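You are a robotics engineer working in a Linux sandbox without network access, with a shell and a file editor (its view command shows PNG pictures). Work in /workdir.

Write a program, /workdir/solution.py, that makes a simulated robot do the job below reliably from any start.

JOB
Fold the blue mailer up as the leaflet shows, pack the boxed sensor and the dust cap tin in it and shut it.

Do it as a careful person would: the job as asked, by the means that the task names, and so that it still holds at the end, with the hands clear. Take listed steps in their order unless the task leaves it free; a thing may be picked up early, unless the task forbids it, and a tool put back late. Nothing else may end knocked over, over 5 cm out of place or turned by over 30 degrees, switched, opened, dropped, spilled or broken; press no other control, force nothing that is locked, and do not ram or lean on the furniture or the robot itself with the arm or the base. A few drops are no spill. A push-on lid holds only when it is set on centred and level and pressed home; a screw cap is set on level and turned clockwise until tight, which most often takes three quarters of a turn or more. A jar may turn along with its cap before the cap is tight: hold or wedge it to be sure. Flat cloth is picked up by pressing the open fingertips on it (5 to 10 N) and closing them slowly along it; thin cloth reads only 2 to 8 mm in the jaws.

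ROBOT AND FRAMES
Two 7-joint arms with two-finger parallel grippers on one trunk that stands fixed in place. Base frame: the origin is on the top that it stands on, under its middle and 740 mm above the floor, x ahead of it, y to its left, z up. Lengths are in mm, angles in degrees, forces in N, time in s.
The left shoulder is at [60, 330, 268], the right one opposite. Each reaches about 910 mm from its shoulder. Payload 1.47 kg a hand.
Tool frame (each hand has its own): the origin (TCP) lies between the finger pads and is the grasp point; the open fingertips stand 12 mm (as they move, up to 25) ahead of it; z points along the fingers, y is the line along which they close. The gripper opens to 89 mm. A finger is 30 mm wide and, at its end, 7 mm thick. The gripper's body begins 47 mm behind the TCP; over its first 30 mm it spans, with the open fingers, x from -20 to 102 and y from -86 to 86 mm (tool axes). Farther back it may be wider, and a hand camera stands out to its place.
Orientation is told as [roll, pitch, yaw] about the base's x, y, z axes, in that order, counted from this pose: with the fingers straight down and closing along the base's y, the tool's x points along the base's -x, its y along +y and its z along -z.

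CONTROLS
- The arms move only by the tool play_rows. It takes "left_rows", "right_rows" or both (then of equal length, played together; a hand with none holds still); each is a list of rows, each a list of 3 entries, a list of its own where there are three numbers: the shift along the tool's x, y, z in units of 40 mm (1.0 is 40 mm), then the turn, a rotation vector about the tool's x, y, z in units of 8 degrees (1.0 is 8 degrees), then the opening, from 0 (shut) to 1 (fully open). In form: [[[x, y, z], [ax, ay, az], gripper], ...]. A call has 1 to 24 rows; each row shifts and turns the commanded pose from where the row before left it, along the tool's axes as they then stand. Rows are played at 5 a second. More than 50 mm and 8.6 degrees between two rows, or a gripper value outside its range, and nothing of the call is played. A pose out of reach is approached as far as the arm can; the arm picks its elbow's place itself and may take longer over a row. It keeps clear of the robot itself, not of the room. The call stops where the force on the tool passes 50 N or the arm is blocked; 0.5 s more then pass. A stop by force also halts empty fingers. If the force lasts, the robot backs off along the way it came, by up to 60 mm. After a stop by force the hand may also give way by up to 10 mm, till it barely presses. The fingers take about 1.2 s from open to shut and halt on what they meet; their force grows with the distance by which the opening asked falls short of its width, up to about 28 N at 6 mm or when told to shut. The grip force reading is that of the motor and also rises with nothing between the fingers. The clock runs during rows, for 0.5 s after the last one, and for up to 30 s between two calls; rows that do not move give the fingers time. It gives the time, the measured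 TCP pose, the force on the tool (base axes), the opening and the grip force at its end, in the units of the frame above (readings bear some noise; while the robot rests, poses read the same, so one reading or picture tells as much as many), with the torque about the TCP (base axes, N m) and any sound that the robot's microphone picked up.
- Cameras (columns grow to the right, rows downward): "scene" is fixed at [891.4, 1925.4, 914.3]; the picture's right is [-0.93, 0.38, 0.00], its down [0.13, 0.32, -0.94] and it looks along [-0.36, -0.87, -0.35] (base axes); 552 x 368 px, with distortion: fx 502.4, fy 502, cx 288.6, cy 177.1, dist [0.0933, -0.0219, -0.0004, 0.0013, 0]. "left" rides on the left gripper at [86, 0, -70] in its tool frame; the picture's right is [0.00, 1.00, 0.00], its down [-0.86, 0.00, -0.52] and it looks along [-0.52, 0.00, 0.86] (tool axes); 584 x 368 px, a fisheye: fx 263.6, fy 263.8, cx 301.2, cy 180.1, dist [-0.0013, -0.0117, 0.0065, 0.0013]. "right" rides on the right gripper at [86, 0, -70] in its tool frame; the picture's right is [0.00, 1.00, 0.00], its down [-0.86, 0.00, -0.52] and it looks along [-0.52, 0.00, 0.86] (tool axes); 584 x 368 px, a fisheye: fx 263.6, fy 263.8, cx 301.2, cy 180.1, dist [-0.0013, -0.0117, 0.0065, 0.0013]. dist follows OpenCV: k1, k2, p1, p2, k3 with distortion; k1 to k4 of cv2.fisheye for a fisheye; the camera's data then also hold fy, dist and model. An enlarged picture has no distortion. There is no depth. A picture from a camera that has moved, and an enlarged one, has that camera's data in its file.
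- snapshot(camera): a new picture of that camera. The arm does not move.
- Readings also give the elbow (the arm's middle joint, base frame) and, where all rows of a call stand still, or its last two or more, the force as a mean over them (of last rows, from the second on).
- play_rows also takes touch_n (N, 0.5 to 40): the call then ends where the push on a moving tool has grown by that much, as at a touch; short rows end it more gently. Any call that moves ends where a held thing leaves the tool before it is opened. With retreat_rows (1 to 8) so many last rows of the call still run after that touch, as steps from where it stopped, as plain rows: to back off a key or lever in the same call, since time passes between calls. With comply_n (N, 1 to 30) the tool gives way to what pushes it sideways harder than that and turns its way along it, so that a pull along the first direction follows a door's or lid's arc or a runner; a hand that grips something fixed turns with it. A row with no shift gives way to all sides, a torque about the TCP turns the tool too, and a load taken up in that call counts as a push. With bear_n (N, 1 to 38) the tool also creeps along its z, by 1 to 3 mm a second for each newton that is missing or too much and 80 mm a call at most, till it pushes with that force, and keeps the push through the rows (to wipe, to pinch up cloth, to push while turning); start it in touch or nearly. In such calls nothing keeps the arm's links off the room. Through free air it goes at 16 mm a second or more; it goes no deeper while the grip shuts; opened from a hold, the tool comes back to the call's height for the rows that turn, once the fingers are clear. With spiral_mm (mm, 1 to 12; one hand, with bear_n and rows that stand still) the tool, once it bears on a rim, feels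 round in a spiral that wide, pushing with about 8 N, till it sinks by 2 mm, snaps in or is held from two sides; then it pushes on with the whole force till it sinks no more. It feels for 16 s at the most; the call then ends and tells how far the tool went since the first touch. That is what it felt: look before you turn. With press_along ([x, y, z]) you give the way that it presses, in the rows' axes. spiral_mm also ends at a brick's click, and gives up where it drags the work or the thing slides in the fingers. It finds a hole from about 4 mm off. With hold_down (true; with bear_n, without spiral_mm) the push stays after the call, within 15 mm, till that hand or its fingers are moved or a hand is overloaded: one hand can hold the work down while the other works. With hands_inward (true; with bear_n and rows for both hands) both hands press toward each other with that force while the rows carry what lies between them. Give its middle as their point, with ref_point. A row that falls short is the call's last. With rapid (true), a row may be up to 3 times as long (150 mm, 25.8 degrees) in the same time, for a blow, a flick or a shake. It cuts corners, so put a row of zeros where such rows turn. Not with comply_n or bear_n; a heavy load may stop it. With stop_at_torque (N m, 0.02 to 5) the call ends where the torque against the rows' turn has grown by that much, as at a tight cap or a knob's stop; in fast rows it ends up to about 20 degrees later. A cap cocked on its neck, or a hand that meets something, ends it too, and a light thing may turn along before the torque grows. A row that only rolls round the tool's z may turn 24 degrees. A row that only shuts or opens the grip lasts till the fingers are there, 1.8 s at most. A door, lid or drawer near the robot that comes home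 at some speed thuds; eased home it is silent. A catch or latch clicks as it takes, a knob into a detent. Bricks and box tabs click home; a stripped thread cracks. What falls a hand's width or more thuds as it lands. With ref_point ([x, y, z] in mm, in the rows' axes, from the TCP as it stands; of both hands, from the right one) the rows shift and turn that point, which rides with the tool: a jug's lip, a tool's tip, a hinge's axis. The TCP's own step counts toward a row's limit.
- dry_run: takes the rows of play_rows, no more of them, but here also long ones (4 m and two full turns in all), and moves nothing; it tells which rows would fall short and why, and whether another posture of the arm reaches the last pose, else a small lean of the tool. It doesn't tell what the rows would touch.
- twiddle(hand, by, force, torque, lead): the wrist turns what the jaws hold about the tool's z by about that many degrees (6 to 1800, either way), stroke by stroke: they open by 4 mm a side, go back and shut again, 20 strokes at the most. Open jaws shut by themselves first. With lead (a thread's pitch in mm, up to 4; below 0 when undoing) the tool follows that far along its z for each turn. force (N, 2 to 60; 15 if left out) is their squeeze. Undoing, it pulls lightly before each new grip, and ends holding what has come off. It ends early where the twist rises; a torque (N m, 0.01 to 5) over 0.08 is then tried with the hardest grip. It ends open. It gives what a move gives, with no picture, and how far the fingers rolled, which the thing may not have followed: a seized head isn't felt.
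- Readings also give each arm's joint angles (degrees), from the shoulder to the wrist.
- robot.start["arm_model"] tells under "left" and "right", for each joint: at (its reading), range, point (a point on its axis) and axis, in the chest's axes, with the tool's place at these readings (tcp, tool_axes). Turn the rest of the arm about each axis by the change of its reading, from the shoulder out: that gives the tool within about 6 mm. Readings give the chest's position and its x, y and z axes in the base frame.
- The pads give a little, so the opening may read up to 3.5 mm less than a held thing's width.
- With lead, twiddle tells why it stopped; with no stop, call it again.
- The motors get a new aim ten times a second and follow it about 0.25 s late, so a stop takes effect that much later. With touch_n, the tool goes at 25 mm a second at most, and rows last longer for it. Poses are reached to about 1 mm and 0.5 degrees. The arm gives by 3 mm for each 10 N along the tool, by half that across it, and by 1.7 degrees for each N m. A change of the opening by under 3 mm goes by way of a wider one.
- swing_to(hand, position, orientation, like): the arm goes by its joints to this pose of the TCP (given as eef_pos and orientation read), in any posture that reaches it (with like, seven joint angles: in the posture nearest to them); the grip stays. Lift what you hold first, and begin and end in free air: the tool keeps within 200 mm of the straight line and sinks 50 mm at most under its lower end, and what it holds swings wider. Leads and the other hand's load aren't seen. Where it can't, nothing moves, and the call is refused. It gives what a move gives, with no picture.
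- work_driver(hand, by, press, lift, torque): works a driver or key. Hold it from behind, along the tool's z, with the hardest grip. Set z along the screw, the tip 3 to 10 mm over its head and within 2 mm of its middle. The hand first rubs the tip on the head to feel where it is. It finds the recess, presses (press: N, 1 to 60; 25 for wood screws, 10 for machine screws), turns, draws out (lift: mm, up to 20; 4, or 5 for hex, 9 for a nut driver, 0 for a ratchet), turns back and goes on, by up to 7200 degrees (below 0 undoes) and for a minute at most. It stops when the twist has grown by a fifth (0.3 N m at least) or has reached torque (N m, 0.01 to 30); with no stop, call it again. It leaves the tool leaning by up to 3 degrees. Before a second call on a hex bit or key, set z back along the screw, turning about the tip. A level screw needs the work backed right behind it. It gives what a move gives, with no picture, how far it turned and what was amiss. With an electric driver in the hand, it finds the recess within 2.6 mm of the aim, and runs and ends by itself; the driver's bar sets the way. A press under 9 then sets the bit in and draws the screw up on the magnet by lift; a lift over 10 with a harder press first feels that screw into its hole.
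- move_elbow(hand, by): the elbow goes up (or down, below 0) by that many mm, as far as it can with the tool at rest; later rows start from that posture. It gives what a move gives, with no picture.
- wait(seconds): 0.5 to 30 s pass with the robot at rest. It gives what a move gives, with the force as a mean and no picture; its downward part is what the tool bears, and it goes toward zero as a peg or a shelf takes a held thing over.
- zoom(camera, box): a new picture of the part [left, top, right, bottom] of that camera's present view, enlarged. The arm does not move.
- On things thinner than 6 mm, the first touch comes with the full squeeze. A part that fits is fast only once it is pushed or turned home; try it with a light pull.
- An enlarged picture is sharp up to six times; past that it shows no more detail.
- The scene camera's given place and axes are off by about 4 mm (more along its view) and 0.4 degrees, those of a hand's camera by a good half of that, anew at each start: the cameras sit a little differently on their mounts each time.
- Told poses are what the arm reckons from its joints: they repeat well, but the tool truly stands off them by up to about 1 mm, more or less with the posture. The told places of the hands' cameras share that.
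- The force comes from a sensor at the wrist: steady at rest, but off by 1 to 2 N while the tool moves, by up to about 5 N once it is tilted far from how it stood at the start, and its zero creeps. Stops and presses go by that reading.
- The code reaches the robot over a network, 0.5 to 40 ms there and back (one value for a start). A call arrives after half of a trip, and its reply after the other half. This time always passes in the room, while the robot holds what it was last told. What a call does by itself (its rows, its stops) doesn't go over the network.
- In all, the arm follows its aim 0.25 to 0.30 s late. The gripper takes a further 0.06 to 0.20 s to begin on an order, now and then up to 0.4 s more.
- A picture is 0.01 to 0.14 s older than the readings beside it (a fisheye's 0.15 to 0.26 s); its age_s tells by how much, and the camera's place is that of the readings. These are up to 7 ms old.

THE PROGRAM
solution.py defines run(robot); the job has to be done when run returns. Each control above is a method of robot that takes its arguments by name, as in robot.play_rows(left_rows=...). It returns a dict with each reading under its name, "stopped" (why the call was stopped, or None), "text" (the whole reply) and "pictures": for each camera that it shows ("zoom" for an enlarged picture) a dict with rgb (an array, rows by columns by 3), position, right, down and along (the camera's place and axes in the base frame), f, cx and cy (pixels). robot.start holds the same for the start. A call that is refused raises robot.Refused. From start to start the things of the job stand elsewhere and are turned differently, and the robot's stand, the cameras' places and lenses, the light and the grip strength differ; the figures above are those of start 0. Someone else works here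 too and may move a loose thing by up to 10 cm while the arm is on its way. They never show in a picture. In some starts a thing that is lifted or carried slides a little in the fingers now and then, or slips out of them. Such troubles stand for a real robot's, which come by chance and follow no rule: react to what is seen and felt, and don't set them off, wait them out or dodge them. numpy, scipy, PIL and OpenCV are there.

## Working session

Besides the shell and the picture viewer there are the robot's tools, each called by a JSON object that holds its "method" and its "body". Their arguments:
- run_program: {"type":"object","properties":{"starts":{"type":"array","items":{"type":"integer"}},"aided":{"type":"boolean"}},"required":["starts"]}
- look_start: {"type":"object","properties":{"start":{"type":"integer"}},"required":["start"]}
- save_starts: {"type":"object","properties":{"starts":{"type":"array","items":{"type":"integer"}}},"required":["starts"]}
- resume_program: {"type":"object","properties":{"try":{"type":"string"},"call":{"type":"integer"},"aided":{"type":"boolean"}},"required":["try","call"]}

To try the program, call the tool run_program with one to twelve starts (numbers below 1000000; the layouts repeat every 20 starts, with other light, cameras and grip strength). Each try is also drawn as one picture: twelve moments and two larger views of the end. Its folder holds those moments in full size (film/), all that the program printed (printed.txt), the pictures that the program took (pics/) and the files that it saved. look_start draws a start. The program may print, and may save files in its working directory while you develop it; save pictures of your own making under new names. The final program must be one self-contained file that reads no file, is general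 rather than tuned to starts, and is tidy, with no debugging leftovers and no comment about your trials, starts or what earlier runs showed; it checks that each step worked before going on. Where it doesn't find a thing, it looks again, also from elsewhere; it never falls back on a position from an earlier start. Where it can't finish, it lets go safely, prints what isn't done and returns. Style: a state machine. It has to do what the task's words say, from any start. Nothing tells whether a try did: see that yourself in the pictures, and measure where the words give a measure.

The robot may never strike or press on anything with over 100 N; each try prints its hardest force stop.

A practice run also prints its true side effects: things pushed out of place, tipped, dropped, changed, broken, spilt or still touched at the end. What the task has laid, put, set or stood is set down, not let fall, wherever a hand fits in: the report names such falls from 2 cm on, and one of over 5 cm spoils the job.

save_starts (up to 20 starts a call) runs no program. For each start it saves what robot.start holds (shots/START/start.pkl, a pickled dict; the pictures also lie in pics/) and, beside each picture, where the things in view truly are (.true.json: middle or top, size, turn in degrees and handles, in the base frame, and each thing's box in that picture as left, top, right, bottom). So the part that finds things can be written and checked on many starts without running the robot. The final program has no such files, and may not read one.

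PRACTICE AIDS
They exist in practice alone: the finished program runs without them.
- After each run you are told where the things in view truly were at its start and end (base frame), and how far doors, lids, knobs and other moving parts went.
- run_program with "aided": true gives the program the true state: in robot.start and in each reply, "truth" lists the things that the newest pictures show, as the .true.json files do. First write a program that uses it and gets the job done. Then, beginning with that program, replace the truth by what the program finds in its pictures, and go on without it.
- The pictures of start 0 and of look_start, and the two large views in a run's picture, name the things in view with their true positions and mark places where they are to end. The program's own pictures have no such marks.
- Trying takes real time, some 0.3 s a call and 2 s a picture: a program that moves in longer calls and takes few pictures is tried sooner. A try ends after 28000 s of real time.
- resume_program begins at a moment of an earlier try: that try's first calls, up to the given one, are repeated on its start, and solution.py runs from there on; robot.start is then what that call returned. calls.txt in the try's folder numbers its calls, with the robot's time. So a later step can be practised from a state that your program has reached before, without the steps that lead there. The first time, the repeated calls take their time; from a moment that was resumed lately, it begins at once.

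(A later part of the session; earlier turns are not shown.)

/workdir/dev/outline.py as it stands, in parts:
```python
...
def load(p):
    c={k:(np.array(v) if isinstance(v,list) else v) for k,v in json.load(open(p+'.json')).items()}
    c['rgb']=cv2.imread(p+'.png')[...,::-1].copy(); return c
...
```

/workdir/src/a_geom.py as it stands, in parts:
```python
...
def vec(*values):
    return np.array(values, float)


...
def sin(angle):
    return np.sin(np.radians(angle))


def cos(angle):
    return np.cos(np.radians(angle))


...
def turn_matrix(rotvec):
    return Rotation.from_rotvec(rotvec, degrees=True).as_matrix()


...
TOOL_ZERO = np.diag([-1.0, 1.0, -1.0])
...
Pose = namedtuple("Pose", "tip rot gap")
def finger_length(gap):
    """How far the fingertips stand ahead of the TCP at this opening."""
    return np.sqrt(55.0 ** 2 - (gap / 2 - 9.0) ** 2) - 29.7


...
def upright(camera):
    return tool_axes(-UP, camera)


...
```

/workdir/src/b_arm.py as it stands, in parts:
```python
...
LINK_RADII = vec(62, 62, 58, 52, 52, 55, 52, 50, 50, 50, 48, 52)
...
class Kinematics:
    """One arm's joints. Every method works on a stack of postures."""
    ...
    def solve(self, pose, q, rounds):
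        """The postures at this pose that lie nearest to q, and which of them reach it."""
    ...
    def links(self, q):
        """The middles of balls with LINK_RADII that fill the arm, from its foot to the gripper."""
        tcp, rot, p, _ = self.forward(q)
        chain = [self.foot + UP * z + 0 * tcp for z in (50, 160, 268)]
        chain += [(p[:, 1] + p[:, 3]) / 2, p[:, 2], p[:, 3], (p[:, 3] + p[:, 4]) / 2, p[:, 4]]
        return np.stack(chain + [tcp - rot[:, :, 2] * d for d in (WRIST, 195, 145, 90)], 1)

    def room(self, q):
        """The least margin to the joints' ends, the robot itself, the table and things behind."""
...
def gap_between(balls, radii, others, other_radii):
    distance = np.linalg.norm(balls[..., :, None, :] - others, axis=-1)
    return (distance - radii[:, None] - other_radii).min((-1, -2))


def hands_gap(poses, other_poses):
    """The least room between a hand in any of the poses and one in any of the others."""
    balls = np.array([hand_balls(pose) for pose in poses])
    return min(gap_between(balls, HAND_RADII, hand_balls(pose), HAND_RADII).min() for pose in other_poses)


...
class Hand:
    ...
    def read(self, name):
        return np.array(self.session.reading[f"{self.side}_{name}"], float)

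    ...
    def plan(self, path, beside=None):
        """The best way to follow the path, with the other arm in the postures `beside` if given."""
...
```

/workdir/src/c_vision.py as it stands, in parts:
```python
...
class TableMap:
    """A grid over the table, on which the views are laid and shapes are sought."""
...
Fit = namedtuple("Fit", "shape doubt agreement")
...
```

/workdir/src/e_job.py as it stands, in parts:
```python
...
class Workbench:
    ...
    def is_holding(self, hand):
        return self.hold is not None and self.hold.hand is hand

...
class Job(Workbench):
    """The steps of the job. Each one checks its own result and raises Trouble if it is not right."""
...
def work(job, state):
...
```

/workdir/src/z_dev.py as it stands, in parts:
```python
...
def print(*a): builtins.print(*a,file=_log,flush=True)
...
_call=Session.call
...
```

```bash
cd /workdir; cat src/e_job.py
```

```text
# ---------------------------------------------------------------- the job

# Where the mailer is worked on, which hand holds its front wall there, and how.
Station = namedtuple("Station", "place holder grip")
WALL_STATION = Station(vec(275, 110, 185), "left", Grip(-40, -1))
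SIDE_STATIONS = {-1: Station(vec(260, 30, 110), "left", Grip(55, 1)),
                 1: Station(vec(260, -30, 70), "right", Grip(-55, -1))}
LID_STATIONS = {1: Station(vec(270, -80, 60), "right", Grip(0, -1)),
                -1: Station(vec(270, 80, 120), "left", Grip(0, 1))}
PARKING = vec(275, -325)
SENSOR_SPOT, TIN_SPOT = vec(-37, 0), vec(29, 1)
GOOD_SCORE, FAIR_SCORE = 15, 2

Hold = namedtuple("Hold", "hand grip place")


class Workbench:
    """Both hands, what they know of the things, and the skills that several steps share."""

    def __init__(self, robot):
        self.session = Session(robot)
        self.left, self.right = self.hands = Hand(self.session, "left"), Hand(self.session, "right")
        self.left.other, self.right.other = self.right, self.left
        self.mailer = self.table = self.hold = None
        self.items = {}
        self.views = []

    # ---- moving

    @property
    def clear_height(self):
        return 350 if self.mailer is None else max(130, self.mailer.outline()[:, 2].max() + 80)

    def is_holding(self, hand):
        return self.hold is not None and self.hold.hand is hand

    def stand_back(self, hand, path=()):
        """Takes the hand out to its side, clear of the path, where its camera overlooks the table."""
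        for x, y in ((290, 480), (160, 630)):
            rest = Pose(vec(x, y * hand.sign, 340), upright((cos(20), sin(20) * hand.sign, 0)), FULL_GAP)
            if all(np.hypot(*(pose.tip - pose.rot[:, 2] * back - rest.tip)[:2]) > 260
                   for pose in path for back in (0, WRIST)):
                break
        if np.linalg.norm(hand.pose.tip - rest.tip) > 10:
            hand.travel([rest], self.clear_height)

    def go(self, hand, path):
        """Brings the hand to the start of the path; the other one makes room unless it holds."""
        if not self.is_holding(hand.other):
            self.stand_back(hand.other, path)
        hand.travel(path, self.clear_height)

    def withdraw(self):
        """Opens the hands a little and draws them back and up, wherever they are."""
        self.hold = None
        for hand in self.hands:
            hand.take_readings()
            if hand.pose.tip[2] > self.clear_height - 10:
                continue
            away = unit((hand.pose.tip - hand.rot[:, 2] * 100 - to_base(self.mailer.place, (0, 30, 0))) * (1, 1, 0))
            try:
                hand.grip(min(FULL_GAP, hand.measured.gap + 16) if hand.measured.gap > 1.5 else 0)
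                out = backed_off(hand.pose, 45)
                hand.move([out, shifted(out, away * 50 + UP * 40)])
            except Trouble:
                continue

    # ---- looking

    def snap(self, hands=None):
        self.session.wait(0.5)
        self.views = [View(hand, self.session.call("snapshot", camera=hand.side)["pictures"][hand.side])
                      for hand in hands or self.hands]
        return self.views

    def look(self, moved=8, tolerance=2.0):
        """Fits the mailer to both cameras' present views. False if they don't pin it down."""
        views = self.snap()
        for spread in (moved, 30, 70):
            fit = fit_mailer(views, self.mailer.shape, np.r_[spread, spread, spread / 3, self.mailer.slack])
            if fit.agreement > 0.7:
                self.mailer.shape = fit.shape
                return fit.doubt[:2].max() < tolerance
        return False

    def viewpoints(self, hand, azimuths, distance):
        """Poses within reach from which the hand's camera sees the mailer, one for each azimuth."""
        middle = to_base(self.mailer.place, (0, 25, 0))
        for azimuth in azimuths:
            for aside in (0, 100, 200):
                pose = viewing(middle + vec(0, aside * hand.sign, 0), azimuth, distance)
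                if hand.plan([pose], hand.other.posture).score > 8:
                    yield pose
                    break

    def free_hand(self):
        if self.hold:
            return self.hold.hand.other
        return min(self.hands, key=lambda hand: np.hypot(*(hand.pose.tip - self.mailer.place)[:2]))

    def inspect(self, moved=8, hand=None):
        """Looks at the mailer from close above its front, or else from other sides."""
        hand, front = hand or self.free_hand(), self.mailer.place[2] - 90
        if not self.is_holding(hand.other):
            self.stand_back(hand.other)
        for pose in self.viewpoints(hand, front + vec(0, 45, -45, 90, -90), self.clear_height + 100):
            self.go(hand, [pose])
            if self.look(moved):
                return
        raise Trouble("the mailer is not seen as it should be")

    def locate(self, moved=8):
        if not self.look(moved, tolerance=0.6):
            self.inspect(moved)

    def overlooks(self):
        """Views of the whole table, each pair from another place."""
        for x, y in ((330, 260), (260, 170), (300, 420)):
            free = [hand for hand in self.hands if not self.is_holding(hand)]
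            for hand in sorted(free, key=lambda hand: -hand.sign * hand.pose.tip[1], reverse=True):
                hand.travel([Pose(vec(x, y * hand.sign, 360), upright((1, 0, 0)), FULL_GAP)], 350)
            yield TableMap(self.snap())

    def spot_item(self, item, table):
        place, score = table.seek_item(item)
        if score > 0.45:
            self.items[item.name] = place
        return score > 0.45

    def seek_item(self, item):
        if not (self.spot_item(item, TableMap(self.views))
                or any(self.spot_item(item, table) for table in self.overlooks())):
            raise Trouble(f"the {item.name} is nowhere to be seen")

    def refine_item(self, item, view):
        """Measures the item in a close view. False if it is not about where it was thought."""
        guess = self.items[item.name]
        on_card = np.linalg.norm(self.mailer.outline()[:, :2] - guess[:2], axis=1).min() < 15 or self.is_inside(item)
        place, share = fit_item(view, item, guess, CARD if on_card else 0)
        if share > 0.5:
            self.items[item.name] = place
        return share > 0.5

    def in_mailer(self, item):
        """The item's place in the mailer's frame."""
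        place = self.items[item.name]
        return np.r_[to_local(self.mailer.place, (*place[:2], 0))[:2], place[2] - self.mailer.place[2]]

    def is_inside(self, item):
        return (abs(self.in_mailer(item)[:2]) < vec(65, 40)).all()

    # ---- holding the mailer by its front wall

    def pinch(self, hand, grip, places):
        """Pinches the front wall in a posture that can carry the mailer through the places."""
        for _ in range(3):
            path = self.mailer.path(pinch_path(grip, self.mailer["front"]))
            self.go(hand, [shifted(path[0], UP * 30)] + path + carry_path(places, grip))
            before = self.mailer.place
            self.look(4)
            if np.linalg.norm(self.mailer.place - before) < 12:
                break
        path = self.mailer.path(pinch_path(grip, self.mailer["front"]))
        hand.move(path[:2])
        hand.move(path[2:3], rest=3)
        self.hold = Hold(hand, grip, self.mailer.place)
        if not 1.2 < hand.measured.gap < 6:
            raise Trouble("the front wall is not between the fingers")
        hand.move(path[3:])
        self.mailer.expect("front", 90, 2)

    def carry(self, places):
        """Slides the pinched mailer through the places. False if it did not keep up with the hand."""
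        hand, grip, _ = self.hold
        hand.move(carry_path(places, grip), step=25, turn=5)
        self.hold = Hold(hand, grip, places[-1])
        self.move_hold([pinching(grip)])
        self.mailer.shape[:3] = places[-1]
        held = hand.measured.gap > 1.2
        if not held:
            self.mailer.expect("front", 75, 20)
        self.locate(3 if held else 70)
        return held and (abs(self.mailer.place - places[-1]) < vec(6, 6, 3)).all()

    def move_hold(self, path, **options):
        self.hold.hand.move(placed(self.hold.place, path), **options)

    def let_go(self, spring_back=3):
        if self.hold:
            hand, ahead = self.hold.hand, rot_z(self.hold.place[2]) @ FRONT
            hand.grip(24, rest=1)
            hand.move([shifted(hand.pose, UP * 38), shifted(hand.pose, UP * 48 + ahead * 50)])
            self.hold = None
            self.mailer.expect("front", 90 - spring_back, 4 + spring_back / 3)

    def carry_score(self, hand, grip, places):
        return hand.plan(self.mailer.path(pinch_path(grip, self.mailer["front"])) + carry_path(places, grip)).score

    def next_leg(self, station):
        """The hand, grip and places of the next carry toward the station, and whether it is the last."""
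        start, holder = self.mailer.place, getattr(self, station.holder)
        short = wrap(station.place[2] - start[2])
        ways = [way_between(start, station.place, turn) for turn in (short, short - np.copysign(360, short))]
        for way in ways:
            if self.carry_score(holder, station.grip, way) > FAIR_SCORE:
                return holder, station.grip, way, True
        parts = [way[:max(1, int(len(way) * share))] for share in (1, 0.75, 0.5, 0.25) for way in ways]
        for part in parts:
            score, hand, grip = max(((self.carry_score(hand, Grip(x, camera), part), hand, Grip(x, camera))
                                     for hand in self.hands for x in (-45, 45) for camera in (1, -1)),
                                    key=lambda option: option[0])
            if score > FAIR_SCORE:
                return hand, grip, part, False
        raise Trouble("neither hand can carry the mailer from where it is")

    def bring_to(self, station):
        """Ends with the mailer held at the station. Gives the hand that is free to work."""
        holder = getattr(self, station.holder)
        if self.hold and self.hold[:2] == (holder, station.grip):
            return holder.other
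        for _ in range(5):
            if self.hold:
                self.let_go(self.front_spring_back)
            self.locate()
            hand, grip, places, last = self.next_leg(station)
            self.pinch(hand, grip, places)
            if self.carry(places) and last:
                return holder.other
        raise Trouble("the mailer does not get to its place")

    # ---- moving the items

    def pick_path(self, item, rot):
        place, low = self.items[item.name], 5.5 + 16 * np.hypot(*rot[:2, 2])
        return [Pose(vec(place[0], place[1], z), rot, gap) for z, gap in
                ((110, 78), (32, 78), (low, 78), (low, item.width - 12))]

    def finger_room(self, item, pose):
        other = TIN if item is SENSOR else SENSOR
        rim = to_base(self.items[other.name], [(x, y, 0) for x, y in other.outline])
        pads = [at_height(pose, 0).tip + pose.rot[:, 1] * s * 46 + pose.rot[:, 0] * t * 12 for s in (1, -1) for t in (1, -1)]
        return min(distance_to_segment(np.array(pads), a, b).min() for a, b in zip(rim, np.roll(rim, 1, 0)))

    def transfer_path(self, item, turn, goal):
        """Picks the item, turns it by `turn`, carries it over the goal's ways and sets it down."""
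        rot, ways, height, floor = goal
        pick = self.pick_path(item, rot_z(-turn) @ rot)
        low, shut = pick[-1].tip[2], pick[-1].gap
        over = [Pose(vec(x, y, low + height), rot, shut) for x, y in ways]
        down = at_height(over[-1], low + floor - 0.3)
        return pick + [at_height(pick[-1], low + height)] + over + [down, opened(down, item.width + 6)]

    def plan_transfer(self, item, hands, goals):
        """The hand, turn and goal that suit best. The fingers close across the item's width."""
        options = []
        for hand in hands:
            for goal in goals:
                along = np.degrees(np.arctan2(goal[0][1, 0], goal[0][0, 0])) - self.items[item.name][2]
                for turn in sorted(wrap(along + np.arange(0, 360, 45 if item is TIN else 180)), key=abs):
                    path = self.transfer_path(item, turn, goal)
                    score = min(hand.plan(path).score, 2 * (self.finger_room(item, path[2]) - 8))
                    options.append((score, hand, turn, goal))
                    if score > GOOD_SCORE:
                        return options[-1]
        return max(options, key=lambda option: option[0])

    def pick(self, item, hands, goals):
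        """Lifts the item. Gives the hand that has it, and the goal that it can reach."""
        for _ in range(4):
            score, hand, turn, goal = self.plan_transfer(item, hands, goals)
            if score < 0:
                raise Trouble(f"the {item.name} is out of reach")
            self.go(hand, self.transfer_path(item, turn, goal))
            before = self.items[item.name]
            if not self.refine_item(item, self.snap([hand])[0]):
                self.seek_item(item)
                continue
            change = self.items[item.name] - before
            if np.linalg.norm(change) > 25:
                continue
            path = self.transfer_path(item, turn - change[2], goal)
            hand.move(path[:2])
            if hand.move(path[2:3], step=5, touch_n=12) and hand.measured.tip[2] > 13:
                hand.move(path[:1])
                continue
            hand.move(path[3:4], rest=2)
            hand.move(path[4:5], step=25)
            if self.has_item(hand, item):
                return hand, goal, path[5:]
            hand.move(path[:1])
        raise Trouble(f"the {item.name} could not be picked up")

    def has_item(self, hand, item):
        return abs(hand.measured.gap - item.width) < 6

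    def set_down(self, hand, item, above, down, free):
        """False if the item was lost on the way."""
        if not self.has_item(hand, item):
            return False
        hand.move([above, shifted(down, UP * 12)], step=25)
        hand.move([down], step=5, rest=1)
        held = self.has_item(hand, item)
        hand.move([free], rest=2)
        hand.move([at_height(free, 110)])
        return held


class Job(Workbench):
    """The steps of the job. Each one checks its own result and raises Trouble if it is not right."""

    front_spring_back = 40

    def survey(self):
        for table in self.overlooks():
            place, score = table.seek_blank()
            if score > 0.4:
                break
        else:
            raise Trouble("the blank is nowhere to be seen")
        self.table, self.mailer, views = table, Mailer(place), list(table.views)
        for hand in (self.right, self.left):
            self.stand_back(hand.other)
            for azimuths in ((-70, -40, -100), (70, 40, 100)):
                for pose in islice(self.viewpoints(hand, azimuths, 380), 1):
< truncated lines 325-400 >
...holder.press_down(33, hold=True)
        lifter.travel(self.mailer.path([at_front_edge(x, camera, 110, 90), at_front_edge(x, camera, 67, 0)] + scoop),
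                      self.clear_height)
        self.look(4)
        for force in (16, 20, 24):
            if self.mailer["front"] > 7:
                break
            self.lift_front_edge(lifter, x, camera, force)
            lifter.move(self.mailer.path([shifted(scoop[0], UP * 40)]))
            self.mailer.expect("front", 10, 10)
            self.look(4)
        if self.mailer["front"] <= 7:
            raise Trouble("the front wall's edge does not come up")
        lifter.move(self.mailer.path(scoop[:2]), rest=1)
        lifter.move(self.mailer.path(scoop[2:]), step=12, rest=2)
        lifter.move(self.mailer.path(back))
        holder.move([shifted(holder.pose, UP * 15), shifted(backed_off(holder.pose, 120), UP * 50)])
        self.mailer.expect("front", 48, 15)
        self.locate()
        if self.mailer["front"] < 32:
            raise Trouble("the front wall did not take its crease")

    def expect_unmoved(self):
        before = self.mailer.place
        self.look(4)
        if np.linalg.norm(self.mailer.place - before) > 25:
            raise Trouble("the mailer has been moved")

    def lift_front_edge(self, hand, x, camera, force):
        """Presses a pad against the cut edge and lifts the wall by friction."""
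        ahead = rot_z(self.mailer.place[2]) @ FRONT
        above, down, edge = self.mailer.path([at_front_edge(x, camera, reach, z)
                                              for reach, z in ((67, 8), (67, -0.3), (WALL, -0.3))])
        hand.move([above])
        hand.move([down], step=5, rest=2)
        depth, felt, idle = 0, 0, hand.read("force") @ ahead
        for attempt in range(4):
            depth += 0.55 * (force - felt) + (1.5 if attempt and felt < 1.5 else 0)
            hand.move([shifted(edge, -ahead * depth)], step=5, rest=2)
            felt = hand.read("force") @ ahead - idle
            if abs(felt - force) < 0.15 * force + 0.7 or depth > 22:
                break
        give = (hand.measured.tip - hand.pose.tip) @ ahead
        hand.move(self.mailer.path([at_front_edge(x, camera, WALL * cos(a) - depth + give * (1 - cos(a)),
                                                  (WALL - 0.4 * give) * sin(a) + min(2, a / 4) - 0.3)
                                    for a in range(5, 36, 5)]), step=8, rest=2)
        hand.move([shifted(hand.pose, ahead * 30)], step=10)

    def set_front(self):
        """Bends the front wall far past upright and keeps it there, so that it stays up."""
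        self.bring_to(WALL_STATION)
        grip = self.hold.grip
        self.move_hold([pinching(grip, a) for a in range(97, 147, 7)])
        self.session.wait(11)
        self.move_hold([pinching(grip, a) for a in range(139, 89, -7)])
        self.front_spring_back = 5
        if self.hold.hand.measured.gap < 1.2:
            raise Trouble("the front wall slipped out of the fingers")

    def raise_back(self):
        """The holder tips the blank so that a finger gets under the lid, which levers the back wall up."""
        lever = self.bring_to(WALL_STATION)
        holder, grip, _ = self.hold
        rise, push, back = back_wall_push()
        angle = max(0, self.mailer["back"] - 15)
        entry = [under_lid(angle, -150), under_lid(angle)]
        self.go(lever, self.mailer.path(entry + [under_lid(20)] + rise + push))
        tipping = [heeled(grip, 80, 17 * t, 11 * t, vec(60, 271, 0)) for t in (0, 0.3, 0.6, 1)]
        if not angle:
            self.move_hold(tipping)
        lever.move(self.mailer.path(entry[1:]), rest=1)
        self.move_hold(tipping[2::-1] if not angle else tipping[:1])
        holder.grip(24, rest=0)
        self.hold = None
        floor = Pose(vec(0, 0, 8), upright((-1, 0, 0)), 0)
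        holder.move(self.mailer.path([Pose(vec(grip.x, -66, 72), floor.rot, 24), shifted(floor, (-10, -15, 64)), floor]))
        holder.press_down(33, hold=True)
        for crease, guess, slack in (("front", 84, 6), ("back", max(angle, 4), 4), ("lid", 0, 3)):
            self.mailer.expect(crease, guess, slack)
        self.look()
        lever.move(self.mailer.path([under_lid(a) for a in range(10, 71, 10) if a > angle]), step=25, rest=2)
        lever.move(self.mailer.path([under_lid(a) for a in (55, 40, 28)]))
        self.mailer.expect("back", 35, 10)
        flap = pressing(185, -5, (1, 0, 0), 12, 1)
        holder.move(self.mailer.path([at_height(floor, 25), Pose(vec(90, -5, 25), tilted(8, 0, (-0.5, 1, 0)), 0),
                                      shifted(flap, UP * 15), shifted(flap, UP * 5)]))
        holder.press_down(33, hold=True)
        self.look()
        if self.mailer["back"] < 20:
            raise Trouble("the back wall did not come up")
        lever.move(self.mailer.path(rise), step=30)
        for seconds in (12, 25):
            lever.move(self.mailer.path(push), step=15)
            self.session.wait(seconds)
            lever.move(self.mailer.path(back[:-1]), step=30, rest=3)
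            self.mailer.expect("back", 85, 6)
            self.look()
            if self.mailer["back"] > 80:
                break
            lever.move(self.mailer.path(back[-2::-1]), step=30)
        else:
            lever.move(self.mailer.path(back[:-1]), step=30)
        lever.move(self.mailer.path(back[-1:] + [shifted(back[-1], (-120, 120, 60))]))
        holder.move([shifted(holder.pose, UP * 15), at_height(holder.pose, 130)])
        holder.move([shifted(holder.pose, rot_z(self.mailer.place[2]) @ vec(-80, -110, 0))])
        if self.mailer["back"] < 74:
            raise Trouble("the back wall does not stay up")

    def fold_ears(self, side):
        hand, sign = self.bring_to(SIDE_STATIONS[side]), "+-"[side < 0]
        paths = {"back ear" + sign: ear_path(side, 1), "front ear" + sign: ear_path(side, -1)}
        todo = [ear for ear in paths if self.mailer[ear] < 70]
        whole = [pose for ear in todo for part in paths[ear] for pose in part]
        self.go(hand, self.mailer.path(whole + sum(side_wall_paths(side), [])))
        for ear in todo:
            fold, back = map(self.mailer.path, paths[ear])
            hand.move(fold[:2])
            hand.move(fold[2:], step=15)
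            self.session.wait(4)
            hand.move(back, step=25)
            self.mailer.expect(ear, 90, 15)
        self.look(3)
        if min(self.mailer[ear] for ear in paths) < 60:
            raise Trouble("an ear still stands out")

    def roll_side(self, side):
        """Raises a side wall, rolls its inner half over the ears and presses its tabs into the floor."""
        hand, sign = self.bring_to(SIDE_STATIONS[side]), "+-"[side < 0]
        entry, rise, roll, squeeze = map(self.mailer.path, side_wall_paths(side))
        if np.linalg.norm(hand.pose.tip - entry[0].tip) > 130:
            self.go(hand, entry + rise + roll + squeeze)
        hand.move(entry[:2])
        grip, other_flat = self.hold.grip, self.mailer["outer" + "-+"[side < 0]] < 45
        roll_by, pivot = (7, 216) if other_flat else (6, 90)
        self.move_hold([heeled(grip, 90, -side * roll_by, 0, vec(-side * pivot, 0, 0))])
        hand.move(entry[2:])
        self.move_hold([pinching(grip)])
        clicks = self.session.clicks
        hand.move(rise, step=20)
        hand.move(roll, step=10)
        for crease, slack in (("outer", 5), ("top", 3), ("inner", 3)):
            self.mailer.expect(crease + sign, 90, slack)
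        for ear in ("front ear", "back ear"):
            self.mailer.expect(ear + sign, 90, 0)
        for force in (15, 22, 28):
            for pose in squeeze:
                hand.move([pose], rest=2)
            hand.grip(36, rest=1)
            hand.move([at_height(hand.pose, 80)])
            top = self.mailer.path([astride(side, 85, 80, 0)])[0]
            hand.move([top], rest=2)
            hand.move([at_height(top, 68)])
            hand.press_down(force, rows=8)
            hand.move([at_height(top, 90)])
            hand.take_readings()
            if self.session.clicks - clicks >= 2:
                break
            hand.move([at_height(roll[-1], 90), roll[-1]], step=20)
        else:
            raise Trouble("the side wall's tabs do not click home")
        hand.move([at_height(top, 130)])
        self.look(3)

    def pack(self, item, spot, rot):
        """Sets the item down on the mailer's floor. Gives the hand that did it."""
        self.let_go()
        self.locate()

        def goal():
            side = np.sign(self.in_mailer(item)[0])
            ways = to_base(self.mailer.place, [(side * 170, -35, 0), (*spot, 0)])[:, :2]
            return rot_z(self.mailer.place[2]) @ rot, ways, 76, CARD

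        hand, _, path = self.pick(item, (self.right, self.left), [goal()])
        hand.move(path[:1], step=30)
        before = self.mailer.place
        self.look(4)
        path = placed(self.mailer.place, [Pose(to_local(before, p.tip), rot_z(-before[2]) @ p.rot, p.gap) for p in path])
        if self.has_item(hand, item):
            hand.move(path[:-2], step=30)
        if self.set_down(hand, item, *path[-3:]):
            self.items[item.name] = np.r_[path[-1].tip[:2], self.mailer.place[2] + 90]
        return hand

    def look_inside(self, hand, item):
        """Measures the item from above the open mailer; raises Trouble if it is not in there."""
        pose = self.mailer.path([Pose(vec(self.in_mailer(item)[0] * self.is_inside(item), 25, 150), tilted(0, -8, FRONT), 78)])[0]
        pose = shifted(pose, rot_z(self.mailer.place[2]) @ vec(0, -25, 0))
        hand.move([pose]) if np.linalg.norm(hand.pose.tip - pose.tip) < 120 else self.go(hand, [pose])
        self.look(4)
        view = self.views[self.hands.index(hand)]
        if not self.refine_item(item, view):
            self.seek_item(item)
            self.refine_item(item, view)
        if not self.is_inside(item):
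            raise Trouble(f"the {item.name} is not in the mailer")

    def pack_sensor(self):
        """The sensor is set down where the fingers fit beside it, and then pushed toward the -x wall."""
        rot = tilted(0, -8, FRONT)
        hand = self.free_hand() if self.is_inside(SENSOR) else self.pack(SENSOR, (-17, 0), rot)
        for _ in range(3):
            self.look_inside(hand, SENSOR)
            x = self.in_mailer(SENSOR)[0]
            if x < SENSOR_SPOT[0] + 4:
                return
            start, end = x + 43, SENSOR_SPOT[0] + 39
            path = self.mailer.path([Pose(vec(x, 0, z), rot, 0) for x, z in
                                     ((start, 100), (start, 11), (end, 11), (end + 8, 11), (end + 8, 100))])
            hand.move(path[:1], rest=2)
            hand.move(path[1:2])
            hand.move(path[2:3], step=8)
            hand.move(path[3:])
            self.items[SENSOR.name] = np.r_[to_base(self.mailer.place, (*SENSOR_SPOT, 0))[:2], self.items[SENSOR.name][2]]
        raise Trouble("the boxed sensor does not slide to its place")

    def pack_tin(self):
        if not self.is_inside(TIN):
            self.look_inside(self.pack(TIN, TIN_SPOT, upright((1, -1, 0))), TIN)

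    def fold_wing(self, side):
        hand, wing = self.bring_to(LID_STATIONS[side]), "wing" + "+-"[side < 0]
        fold, back = map(self.mailer.path, wing_path(side))
        if np.linalg.norm(hand.pose.tip - fold[0].tip) > 130:
            self.go(hand, fold + back)
        hand.move(fold[:2])
        hand.move(fold[2:-1], step=12)
        hand.move(fold[-1:], rest=3)
        self.session.wait(3)
        hand.move(back, step=20)
        self.mailer.expect(wing, 93, 10)
        self.mailer.expect("back", 90, 3)
        self.look(3)
        if self.mailer[wing] < 70:
            raise Trouble("a wing of the lid still stands out")

    def fold_tuck(self):
        hand = self.bring_to(LID_STATIONS[-1])
        fold, back = map(self.mailer.path, tuck_path(-1))
        self.go(hand, fold + back + self.mailer.path(sum(wing_path(-1), [])))
        hand.move(fold[:2])
        hand.move(fold[2:3], rest=2)
        if hand.measured.gap < 1.2:
            raise Trouble("the tuck flap is not between the fingers")
        hand.move(fold[3:], rest=4)
        hand.move(back)
        self.mailer.expect("tuck", 55, 10)
        self.mailer.expect("lid", 0, 5)

    def shut(self):
        hand = self.hold.hand if self.hold else self.left
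        self.stand_back(hand.other)
        self.let_go()
        catch, swing, home = shut_paths()
        self.go(hand, self.mailer.path([at_height(catch[0], self.clear_height)] + catch + swing + home))
        self.locate(4)
        hand.move(self.mailer.path([at_height(catch[0], self.clear_height)] + catch[:2]))
        hand.move(self.mailer.path(catch[2:] + swing + home), step=10)
        self.session.wait(12)
        hand.move([shifted(hand.pose, UP * 10)], step=3)
        hand.move([shifted(hand.pose, UP * 120)])
        for crease, angle, slack in (("lid", 88, 8), ("tuck", 90, 0), ("wing+", 90, 0), ("wing-", 90, 0)):
            self.mailer.expect(crease, angle, slack)
        self.stand_back(hand)
        self.look()
        if self.mailer["lid"] < 84:
            raise Trouble("the lid does not stay shut")


# Each state: the step that does it, that step's arguments, and the state that follows.
STATES = {
    "find the things": (Job.survey, (), "make room"),
    "make room": (Job.clear_table, (), "raise the front wall"),
    "raise the front wall": (Job.raise_front, (), "set the front wall"),
    "set the front wall": (Job.set_front, (), "raise the back wall"),
    "raise the back wall": (Job.raise_back, (), "fold the left ears"),
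    "fold the left ears": (Job.fold_ears, (-1,), "lock the left wall"),
    "lock the left wall": (Job.roll_side, (-1,), "fold the right ears"),
    "fold the right ears": (Job.fold_ears, (1,), "lock the right wall"),
    "lock the right wall": (Job.roll_side, (1,), "pack the sensor"),
    "pack the sensor": (Job.pack_sensor, (), "pack the tin"),
    "pack the tin": (Job.pack_tin, (), "fold the right wing"),
    "fold the right wing": (Job.fold_wing, (1,), "fold the tuck flap"),
    "fold the tuck flap": (Job.fold_tuck, (), "fold the left wing"),
    "fold the left wing": (Job.fold_wing, (-1,), "shut the lid"),
    "shut the lid": (Job.shut, (), None),
}
TRIES = 3


def work(job, state):
    failures = 0
    while state:
        step, arguments, following = STATES[state]
        try:
            step(job, *arguments)
            state, failures = following, 0
        except (Trouble, job.session.robot.Refused) as trouble:
            failures += 1
            print(f"Could not {state}: {trouble}.")
            job.withdraw()
            if failures == TRIES:
                print("Not done: " + ", ".join(list(STATES)[list(STATES).index(state):]) + ".")
                return
    print("The mailer is folded, packed and shut.")


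def run(robot):
    work(Job(robot), "find the things")
```

```bash
cd /workdir; cat src/z_dev.py; cat dev/log.sh; ls dev; ls runs | tail
```

```text
# ======== dev hooks
import builtins,pickle,time,traceback,os,copy
np.set_printoptions(precision=1,suppress=True,linewidth=250)
_log=open('log.txt','w'); _T0=time.time(); D={'calls':0,'truth':{},'fresh':[],'looks':0,'job':None}
def print(*a): builtins.print(*a,file=_log,flush=True)
TN={'front':'front wall','back':'back wall','lid':'lid','tuck':'tuck flap'}
for _s,_n in(('-','left'),('+','right')):
    TN.update({'front ear'+_s:_n+' front ear','back ear'+_s:_n+' back ear','outer'+_s:_n+' outer wall','top'+_s:_n+' wall top','inner'+_s:_n+' inner wall','wing'+_s:_n+' lid wing'})
def _short(c): return ''.join(w[0] for w in c.split())+(c[-1] if c[-1] in'+-' else '')
_call=Session.call
def call(s,control,**kw):
    D['calls']+=1
    try: r=_call(s,control,**kw)
    except s.robot.Refused as e:
        print('    refused',control,str(e)[:100],kw.get('hand'),np.round(kw.get('position',[0])),np.round(kw.get('like',[0]))); raise
    if 'truth' in r and control=='snapshot':
        tr=r['truth']; tr=tr.get('things',tr) if isinstance(tr,dict) else tr
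        for t in tr: n=t['name'].replace('blue mailer ',''); D['truth'][n]=t; D['fresh'].append(n)
    where=lambda:'/'.join(f.name for f in traceback.extract_stack()[:-2] if f.name not in('call','play','move','run','work','<module>','step'))[-60:]
    if r.get('stopped') and not('touch_n' in kw): print('    STOP',r['t'],r['stopped'][:90],where())
    if 'out of reach' in r.get('text',''): print('    REACH',r['t'],where())
    m=re.search(r'heard:(.*)',r.get('text',''))
    if m: print('    heard',r['t'],m.group(1)[:60])
    if control=='play_rows':
        h='left' if 'left_rows' in kw else 'right'; F=np.array(r[h+'_force'])
        if VERBOSE or (np.linalg.norm(F)>24 and 'bear_n' not in kw): print(f"    {h[0]} t{r['t']} F{F.round()} gap{r[h+'_finger_gap']}",where())
    return r
Session.call=call
_snap=Workbench.snap
def snap(s,hands=None): D['fresh']=[]; return _snap(s,hands)
Workbench.snap=snap
def tplace(n): t=D['truth'][n]; return vec(*t['centre'][:2],t['yaw'])
_fit=fit_mailer
def fit_mailer(views,shape,spread,hands=()):
    f=_fit(views,shape,spread,hands); D['looks']+=1; j=D['job']; T=D['truth']; fr=D['fresh']
    e=''
    if 'blue mailer' in fr or 'inside' in fr:
        if 'blue mailer' in fr:
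            p=tplace('blue mailer'); e=f"err{np.r_[to_local(p,(*f.shape[:2],0))[:2],wrap(f.shape[2]-p[2])]}"+(f" tilt{T['blue mailer']['tilt']}" if T['blue mailer'].get('tilt') else '')
    ang=' '.join(f"{_short(c)}{a:.0f}/{T[TN[c]]['now']:.0f}" if TN[c] in fr else f"{_short(c)}{a:.0f}" for c,a in zip(CREASES,f.shape[3:]) if abs(a)>2 or TN[c] in fr and abs(T[TN[c]]['now'])>2)
    print(f"  L{D['looks']} t{j.session.reading['t']:.0f} {f.shape[:3].round()} {e} ag{f.agreement:.2f} d{f.doubt[:2].max():.1f} {ang}")
    pickle.dump(([(v.hand.side,v.picture,v.tool,v.hand.mount_error) for v in views],shape,spread,f.shape,{n:T[n] for n in fr}),open(f"look{D['looks']}.pkl",'wb'))
    return f
_fi=fit_item
def fit_item(view,item,guess,foot=0.0):
    p,sh=_fi(view,item,guess,foot); t=D['truth'].get(item.name) if item.name in D['fresh'] else None
    print(f"  item {item.name} {p.round()} share{sh:.2f}",f"err{(p-tplace(item.name))[:2]} z{t['centre'][2]} tilt{t['tilt']}" if t else '',f"in box {to_local(D['job'].mailer.place,(*p[:2],0))[:2]}" if foot else ''); return p,sh
def _wrap_state(name,fn):
    def step(job,*a):
        print(f"== {name} call{D['calls']} t{job.session.reading['t']} real{time.time()-_T0:.0f}")
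        if not FAKE:
            s=job.session; keep=s.robot; s.robot=None; v=job.views; job.views=[]; rd=s.reading; s.reading={k:x for k,x in rd.items() if k not in('pictures','truth')}
            pickle.dump((job,name),open(f"state{D['calls']}.pkl",'wb')) if 0 else save_state(job,name); s.robot=keep; job.views=v; s.reading=rd
        if name==STOP_AT: raise SystemExit
        return fn(job,*a)
    return step
class _P(pickle.Pickler):
    def persistent_id(s,o): return o.__name__ if isinstance(o,type) and globals().get(o.__name__) is o and o.__module__==__name__ else None
class _U(pickle.Unpickler):
    def persistent_load(s,n): return globals()[n]
def save_state(job,name):
    with open(f"state{D['calls']}.pkl",'wb') as f: _P(f).dump((job,name))
for _n,(_f,_a,_x) in list(STATES.items()): STATES[_n]=(_wrap_state(_n,_f),_a,_x)
def run(robot):
    if 'arm_model' in robot.start and not RESUME: job,state=Job(robot),'find the things'
    else:
        job,state=_U(open(f'/workdir/runs/{RESUME[0]}/state{RESUME[1]}.pkl','rb')).load(); job.session.robot=robot; D['calls']=RESUME[1]
    D['job']=job
    try: work(job,state)
    except SystemExit: pass
    except Exception: print(traceback.format_exc())
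    print('end t',job.session.reading['t'],'real',round(time.time()-_T0))
#!/bin/bash
cd /workdir; d=$(ls -d runs/* | tail -${1:-1} | head -1); echo $d; cat $d/log.txt | cut -c1-260
cam.py
core.py
e1.py
e10.py
e11.py
e12.py
e13.py
e14.py
e15.py
e16.py
e2.py
e3.py
e4.py
e5.py
e6.py
e7.py
e8.py
e9.py
fake.py
g1.py
g2.py
g3.py
geo.py
gripview.py
kin0.py
lib0.py
log.sh
mk.sh
ops.py
ortho_all.py
outline.py
s1.py
s2.py
s3.py
scan.py
st_back.py
st_items.py
st_lid.py
st_side.py
steps.py
t.py
vt.py
ws.py
032_start1
032_start10
032_start13
032_start14
032_start15
032_start17
032_start19
032_start4
032_start5
032_start7
```

```bash
cd /workdir; sed -n 305,405p src/e_job.py
```

```text
        return held


class Job(Workbench):
    """The steps of the job. Each one checks its own result and raises Trouble if it is not right."""

    front_spring_back = 40

    def survey(self):
        for table in self.overlooks():
            place, score = table.seek_blank()
            if score > 0.4:
                break
        else:
            raise Trouble("the blank is nowhere to be seen")
        self.table, self.mailer, views = table, Mailer(place), list(table.views)
        for hand in (self.right, self.left):
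            self.stand_back(hand.other)
            for azimuths in ((-70, -40, -100), (70, 40, 100)):
                for pose in islice(self.viewpoints(hand, azimuths, 380), 1):
                    self.go(hand, [pose])
                    views += self.snap([hand])
        fit = fit_mailer(views, self.mailer.shape, np.r_[10, 10, 5, self.mailer.slack], self.hands)
        if fit.agreement < 0.8:
            raise Trouble("the views of the blank disagree")
        self.mailer.shape = fit.shape
        self.views = views
        for item in (SENSOR, TIN):
            self.seek_item(item)

    def parking_spots(self, item):
        """Bare places on the table beside the work, nearest to the right hand's best reach first."""
        cells, bare = self.table.cells, self.table.bare()
        for own in (SENSOR, TIN):
            bare |= np.linalg.norm(cells - self.first_seen[own.name][:2], axis=-1) < 56
        inland = cv2.distanceTransform(bare.astype(np.uint8), cv2.DIST_L2, 3) * TableMap.CELL > 34
        other = self.items[(TIN if item is SENSOR else SENSOR).name]
        spots = cells[inland & self.is_aside(cells) & (np.linalg.norm(cells - other[:2], axis=-1) > 90)]
        return spots[np.argsort(np.linalg.norm(spots - PARKING - vec(0, 45), axis=1))]

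    def is_aside(self, places):
        x, y = places[..., 0], places[..., 1]
        return (y < -278 - np.maximum(0, x - 295)) & (np.hypot(x - self.right.arm.foot[0], y - self.right.arm.foot[1]) > 215)

    def clear_table(self):
        """Sets the sensor and the tin aside, so that the blank has room."""
        self.first_seen = getattr(self, "first_seen", dict(self.items))
        for item in sorted((SENSOR, TIN), key=lambda item: np.hypot(*(self.items[item.name][:2] - PARKING))):
            if self.is_aside(self.items[item.name]):
                continue
            spots = self.parking_spots(item)
            if not len(spots):
                raise Trouble(f"there is no room to set the {item.name} aside")
            goals = [(upright((cos(a), sin(a), 0)), [spots[0]], 32, 0) for a in (0, 180)]
            hand, _, path = self.pick(item, (self.right, self.left), goals)
            hand.move(path[:-2], step=30)
            self.set_down(hand, item, *path[-3:])
            self.items[item.name] = np.r_[spots[0], 0]
            if not self.refine_item(item, self.snap([hand])[0]):
                self.seek_item(item)
            if np.hypot(*(self.items[item.name][:2] - spots[0])) > 15:
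                raise Trouble(f"the {item.name} did not get to its place")

    def plan_front_lift(self):
        """Which hand lifts the front wall and where, and how the other one holds the floor down."""
        best = (-99,)
        for lifter, x, camera in product(self.hands, (30, -30), (-1, 1)):
            path = self.mailer.path([at_front_edge(x, camera, 67, 60), at_front_edge(x, camera, 67, 0),
                                     at_front_edge(x, camera, 50, 36)] + front_scoop(x, camera)[0])
            plan = lifter.plan(path)
            for azimuth, holder_camera in product((155, 25, 120, 60, 90), (-1, 1)):
                if plan.score <= max(best[0], FAIR_SCORE):
                    break
                press = pressing(x, 27, (cos(azimuth), sin(azimuth), 0), 40, holder_camera)
                hold = self.mailer.path([backed_off(press, 110), press])
                score = min(plan.score, hands_gap(path, hold) + 20)
                if score > best[0]:
                    score = min(score, lifter.other.plan(hold, plan.postures[::4]).score)
                if score > best[0]:
                    best = (score, lifter, x, camera, press)
            if best[0] > GOOD_SCORE:
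                break
        return best

    def raise_front(self):
        """One hand holds the floor down; the other lifts the front wall by its edge and creases it."""
        self.locate()
        score, *choice = self.plan_front_lift()
        if score < FAIR_SCORE:
            raise Trouble("the front wall is out of reach")
        lifter, x, camera, press = choice
        holder, (scoop, back) = lifter.other, front_scoop(x, camera)
        self.go(holder, self.mailer.path([backed_off(press, 110), press]))
        self.expect_unmoved()
        holder.move(self.mailer.path([backed_off(press, 110), shifted(press, UP * 4)]))
        holder.press_down(33, hold=True)
        lifter.travel(self.mailer.path([at_front_edge(x, camera, 110, 90), at_front_edge(x, camera, 67, 0)] + scoop),
                      self.clear_height)
        self.look(4)
        for force in (16, 20, 24):
            if self.mailer["front"] > 7:
```

```bash
cd /workdir; cat dev/fake.py; cat dev/vt.py; cat runs/032_start1/calls.txt | head -30; ls runs/032_start1; nproc; free -g
```

```text
# dev-only kinematic stand-in: runs solution.py, reports reach and clearances
import sys,builtins,os
exec(open('/workdir/dev/geo.py').read())
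class Fake:
    class Refused(Exception): pass
    def __init__(s,n):
        import json,glob
        s.start=pickle.load(open(f'/workdir/shots/{n}/start.pkl','rb')); s.t=0; s.tr=[]
        for f in glob.glob(f'/workdir/shots/{n}/pics/*.true.json'):
            d=json.load(open(f)); s.tr+=d['things'] if isinstance(d,dict) else d
        s.start['truth']=s.tr; s.arm={h:Arm(s.start,h) for h in('left','right')}
        s.q={h:np.array(s.start[h+'_joint angles']) for h in s.arm}; s.g={h:88.8 for h in s.arm}
        s.p={h:(np.array(s.start[h+'_eef_pos']),rot_from_rpy(s.start[h+'_orientation'])) for h in s.arm}; s.n=0
    def reply(s,**k):
        s.n+=1; r={'t':round(s.t,1),'stopped':None,'text':'',**k}
        for h in s.arm: r.update({h+'_eef_pos':s.p[h][0].tolist(),h+'_orientation':rpy_from_rot(s.p[h][1]).tolist(),h+'_force':[0,0,0],h+'_torque':[0,0,0],h+'_finger_gap':s.g[h],h+'_joint angles':s.q[h].tolist(),h+'_grasp_force':0})
        return r
    def pose(s,h): p,R=s.p[h]; return (p+R[:,2]*tipz(s.g[h]),R,s.g[h])
    def check(s,h,e,W):
        q=s.q[h]; v={'ik':-e*1000+8,'lim':s.arm[h].margin(q)-3,'self':s.arm[h].clear(q[None])[0]+10,'pole':pole_gap(h,q),'arms':arm_gap(s.q['left'],s.q['right'])-10,'table':hand_world(*s.pose(h))[0][:,2].min()+2}
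        if np.linalg.norm(s.p['left'][0]-s.p['right'][0])<300: v['hands']=hand_gap(s.pose('left'),s.pose('right'))-8
        for k in v:
            if v[k]<min(0,W.get(k,0)): W[k]=round(float(v[k]))
    def play_rows(s,left_rows=None,right_rows=None,**kw):
        W={}
        for h,rows in(('left',left_rows),('right',right_rows)):
            for d,w,g in rows or []:
                assert len(rows)<=24 and np.linalg.norm(d)*40<=50.01 and np.linalg.norm(w)*8<=8.61,(d,w)
                p,R=s.p[h]; s.p[h]=p,R=p+R@np.array(d)*40,R@Rot.from_rotvec(np.array(w)*8,degrees=True).as_matrix(); s.g[h]=g*88.8
                q,e=s.arm[h].ik(p,R,s.q[h],iters=10); s.q[h]=q[0]; s.check(h,e[0],W)
        s.t+=0.5+0.2*len(left_rows or right_rows)
        if W: builtins.print('WARN call',s.n,'t',round(s.t),'left' if left_rows else 'right',W,[f.name for f in __import__('traceback').extract_stack()[2:-1]][-4:])
        return s.reply()
    def swing_to(s,hand,position,orientation,like):
        s.p[hand]=np.array(position),rot_from_rpy(orientation); s.t+=1+abs(np.array(like)-s.q[hand]).max()/40; s.q[hand]=np.array(like); return s.reply()
    def wait(s,seconds): s.t+=seconds; return s.reply()
    def snapshot(s,camera): return s.reply(pictures={camera:s.start['pictures'][camera]})
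    def zoom(s,camera,box): return s.reply(pictures={'zoom':s.start['pictures'][camera]})
if __name__=='__main__':
    os.chdir('/tmp'); G={}; exec(open('/workdir/solution.py').read(),G); G['Job'].fix_=G['Job'].fix
    def fix(j):
        if not hasattr(j,'done'): j.done=1; j.fix_()
    G['Job'].fix=fix; G['preload']=lambda j,h,w,out,force,**k:(force*0.75,force); r=Fake(int(sys.argv[1])); G['run'](r); builtins.print('t',r.t,'calls',r.n)
import pickle,time,types,os
os.chdir('/workdir')
for f in('a_geom','b_arm','c_vision'): exec(open(f'src/{f}.py').read())
np.set_printoptions(precision=1,suppress=True,linewidth=200)
class H:
    def __init__(s): s.mount_error=np.zeros(6)
def mk(hands,side,pic,rot):
    h=hands[side]; h.measured=Pose(None,rot,0); return View(h,pic)
def overlay(v,shape,k=1):
    im=cv2.resize(v.picture['rgb'],None,fx=k,fy=k,interpolation=cv2.INTER_CUBIC)
    for p in v.project(on_panels(shape,OUTLINE,OUTLINE_PANEL)): cv2.circle(im,tuple(((p+.5)*k-.5).round().astype(int).tolist()),0,(255,255,0),-1)
    for p in silhouette_edges(v,shape,2)[2]: cv2.circle(im,tuple(((p+.5)*k-.5).round().astype(int).tolist()),1,(0,255,0),-1)
    return im
1 3.7 s swing_to
2 4.7 s wait
3 4.7 s snapshot
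4 8.7 s swing_to
5 9.7 s wait
6 9.7 s snapshot
7 10.9 s swing_to
8 11.6 s play_rows
9 13.7 s swing_to
10 14.7 s play_rows
11 15.7 s wait
12 15.7 s snapshot
13 19.0 s swing_to
14 20.0 s wait
15 20.0 s snapshot
16 22.3 s swing_to
17 23.0 s play_rows
calls.txt
film
film.png
log.txt
pics
printed.txt
solution.py
views.pkl
2
               total        used        free      shared  buff/cache   available
Mem:               3           0           3           0           0           3
Swap:              0           0           0
```

```bash
cd /workdir; python3 - <<'E'
import re
s=open('src/z_dev.py').read()
s=s.replace("""    D['calls']+=1
    try: r=_call(s,control,**kw)
""","""    try: r=_call(s,control,**kw); D['calls']+=1
""")
open('src/z_dev.py','w').write(s)
E
cat > dev/fake2.py <<'E'
# kinematic stand-in for the final-style code, with perception stubs
import sys,builtins,os,pickle,json,glob,time,traceback
import numpy as np
os.makedirs('/tmp/fk',exist_ok=True); os.chdir('/tmp/fk')
G={'__name__':'sol'}
for f in('a_geom','b_arm','c_vision','d_paths','e_job'): exec(compile(open(f'/workdir/src/{f}.py').read(),f,'exec'),G)
globals().update({k:v for k,v in G.items() if not k.startswith('__')})
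np.set_printoptions(precision=1,suppress=True,linewidth=200)
V=int(os.environ.get('V',0))
class Fake:
    class Refused(Exception): pass
    def __init__(s,n):
        s.start=pickle.load(open(f'/workdir/shots/{n}/start.pkl','rb')); s.t=0; s.tr={}
        for f in glob.glob(f'/workdir/shots/{n}/pics/*.true.json'):
            d=json.load(open(f))
            for t in (d['things'] if isinstance(d,dict) else d): s.tr[t['name']]=t
        s.arm={h:Kinematics(s.start,h) for h in('left','right')}
        s.q={h:np.array(s.start[h+'_joint angles'])[None] for h in s.arm}; s.g={h:88.8 for h in s.arm}
        s.p={h:(np.array(s.start[h+'_eef_pos']),Rotation.from_euler('xyz',s.start[h+'_orientation'],degrees=True).as_matrix()@TOOL_ZERO) for h in s.arm}; s.n=0; s.job=None; s.warns=0; s.sw=0
    def stack(s): return [f.name for f in traceback.extract_stack() if f.filename in('e_job','b_arm') and f.name not in('call','play','move','work','run')]
    def gap(s,h):
        g=s.g[h]; st=s.stack()
        if g==0 and ('pinch' in st or 'fold_tuck' in st or s.job and s.job.is_holding(getattr(s.job,h))): return 2.9
        if abs(g-40)<.01 or abs(g-38)<.01: return g+12 if ('pick' in st or 'pack' in st or 'clear_table' in st) else g
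        return g
    def reply(s,**k):
        s.n+=1; r={'t':round(s.t,1),'stopped':None,'text':'heard: click',**k}
        for h in s.arm: r.update({h+'_eef_pos':s.p[h][0].tolist(),h+'_orientation':Rotation.from_matrix(s.p[h][1]@TOOL_ZERO).as_euler('xyz',degrees=True).tolist(),h+'_force':[0,0,0],h+'_torque':[0,0,0],h+'_finger_gap':s.gap(h),h+'_joint angles':s.q[h][0].tolist(),h+'_grasp_force':0})
        return r
    def pose(s,h): p,R=s.p[h]; return Pose(p+R[:,2]*finger_length(s.g[h]),R,s.g[h])
    def play_rows(s,left_rows=None,right_rows=None,**kw):
        W={}
        for h,rows in(('left',left_rows),('right',right_rows)):
            for d,w,g in rows or []:
                assert len(rows)<=24 and np.linalg.norm(d)*40<=50.01 and np.linalg.norm(w)*8<=8.61 and 0<=g<=1,(d,w,g)
                p,R=s.p[h]; s.p[h]=p,R=p+R@np.array(d)*40,R@turn_matrix(np.array(w)*8); s.g[h]=round(g*88.8,4)
                s.q[h],ok=s.arm[h].solve(s.pose(h),s.q[h],12)
                v={'ik':0 if ok[0] else -1,'room':s.arm[h].room(s.q[h])[0]+3,'arms':gap_between(s.arm['left'].links(s.q['left'])[0,:-2],LINK_RADII[:-2],s.arm['right'].links(s.q['right'])[0],LINK_RADII)+5,'hands':hands_gap([s.pose('left')],[s.pose('right')])+22}
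                for k in v:
                    if v[k]<min(0,W.get(k,0)): W[k]=round(float(v[k]))
        s.t+=0.5+0.2*len(left_rows or right_rows)
        if W: s.warns+=1; builtins.print('  WARN call',s.n,'t',round(s.t),'left' if left_rows else 'right',W,s.stack()[-4:])
        return s.reply()
    def swing_to(s,hand,position,orientation,like):
        if os.environ.get('NOSWING'): raise s.Refused()
        s.sw+=1
        if V: builtins.print('  swing',hand,np.array(position),s.stack()[-5:-2])
        s.p[hand]=np.array(position),Rotation.from_euler('xyz',orientation,degrees=True).as_matrix()@TOOL_ZERO; s.t+=1+abs(np.array(like)-s.q[hand]).max()/40; s.q[hand]=np.array(like)[None]; return s.reply()
    def wait(s,seconds): s.t+=seconds; return s.reply()
    def snapshot(s,camera): return s.reply(pictures={camera:None})
def stubs(r):
    class V_:
        def __init__(s,hand,p): s.hand=hand
    G['View']=V_
    tp=lambda n:vec(*r.tr[n]['centre'][:2],r.tr[n]['yaw'])
    TableMap.seek_blank=lambda s:(tp('blue mailer'),1)
    TableMap.seek_item=lambda s,item:(r.job.items.get(item.name,tp(item.name) if item.name in r.tr else None),1)
    TableMap.bare=lambda s:(s.cells[...,0]<356)&(s.cells[...,1]>-400)&(s.cells[...,0]>0)
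    def fm(views,shape,spread,hands=()):
        return Fit(shape.copy(),np.zeros(len(shape)),1)
    G['fit_mailer']=fm; G['fit_item']=lambda v,i,g,f=0:(g,1)
for n in map(int,sys.argv[1:]):
    r=Fake(n); stubs(r); job=r.job=Job(r); t0=time.process_time(); builtins.print('#### start',n)
    S=G['STATES']
    if not hasattr(Job,'_w'):
        Job._w=1
        def wr(name,fn):
            def f(job,*a):
                t=time.process_time(); fn(job,*a)
                if V: builtins.print('==',name,'t',round(job.session.robot.t),'cpu',round(time.process_time()-t,1),job.mailer.place)
            return f
        for k,(f,a,x) in list(S.items()): S[k]=(wr(k,f),a,x)
    try: work(job,'find the things')
    except Exception: traceback.print_exc()
    builtins.print('t',round(r.t),'calls',r.n,'swings',r.sw,'warns',r.warns,'cpu',round(time.process_time()-t0))
E
V=1 timeout 550 python3 dev/fake2.py 0
```

```text
#### start 0
  swing left [330.  260.  372.4] ['survey', 'overlooks']
  swing right [ 330.  -260.   372.4] ['survey', 'overlooks']
== find the things t 33 cpu 0.2 [199.  81. 126.]
Could not make room: there is no room to set the boxed sensor aside.
  WARN call 39 t 53 left {'ik': -1} ['withdraw']
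Could not make room: there is no room to set the boxed sensor aside.
Could not make room: there is no room to set the boxed sensor aside.
Not done: make room, raise the front wall, set the front wall, raise the back wall, fold the left ears, lock the left wall, fold the right ears, lock the right wall, pack the sensor, pack the tin, fold the right wing, fold the tuck flap, fold the left wing, shut the lid.
t 53 calls 40 swings 2 warns 1 cpu 1
```

```bash
cd /workdir; cat > /tmp/t1.py <<'E'
import sys; sys.argv=sys.argv[:1]
exec(open('/workdir/dev/fake2.py').read())
r=Fake(0); stubs(r); job=r.job=Job(r)
for y in (-260,-300,-330,-365):
    row=[]
    for x in (180,200,220,240,260,280,300,320):
        sc=[]
        for a in range(0,360,45):
            rot=upright((cos(a),sin(a),0))
            sc.append(job.right.plan([Pose(vec(x,y,z),rot,78) for z in (110,32,5.5)]).score)
        sc=np.array(sc); row.append(f"{np.maximum(sc[:4],sc[4:]).min():4.0f}/{sc.min():4.0f}")
    print(y,row)
E
python3 /tmp/t1.py
```

```text
-260 [' -99/ -99', ' -99/ -99', ' -99/ -99', '   2/  -1', '  11/   5', '  18/  12', '  22/  19', '  23/  22']
-300 [' -99/ -99', ' -99/ -99', ' -99/ -99', ' -99/ -99', '   5/   1', '  12/   9', '  19/  16', '  22/  21']
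-330 [' -99/ -99', ' -99/ -99', ' -99/ -99', ' -99/ -99', '   2/   1', '  10/   8', '  17/  15', '  22/  20']
-365 [' -99/ -99', ' -99/ -99', ' -99/ -99', '  -2/ -99', '   6/   2', '  13/   9', '  20/  16', '  22/  21']
```

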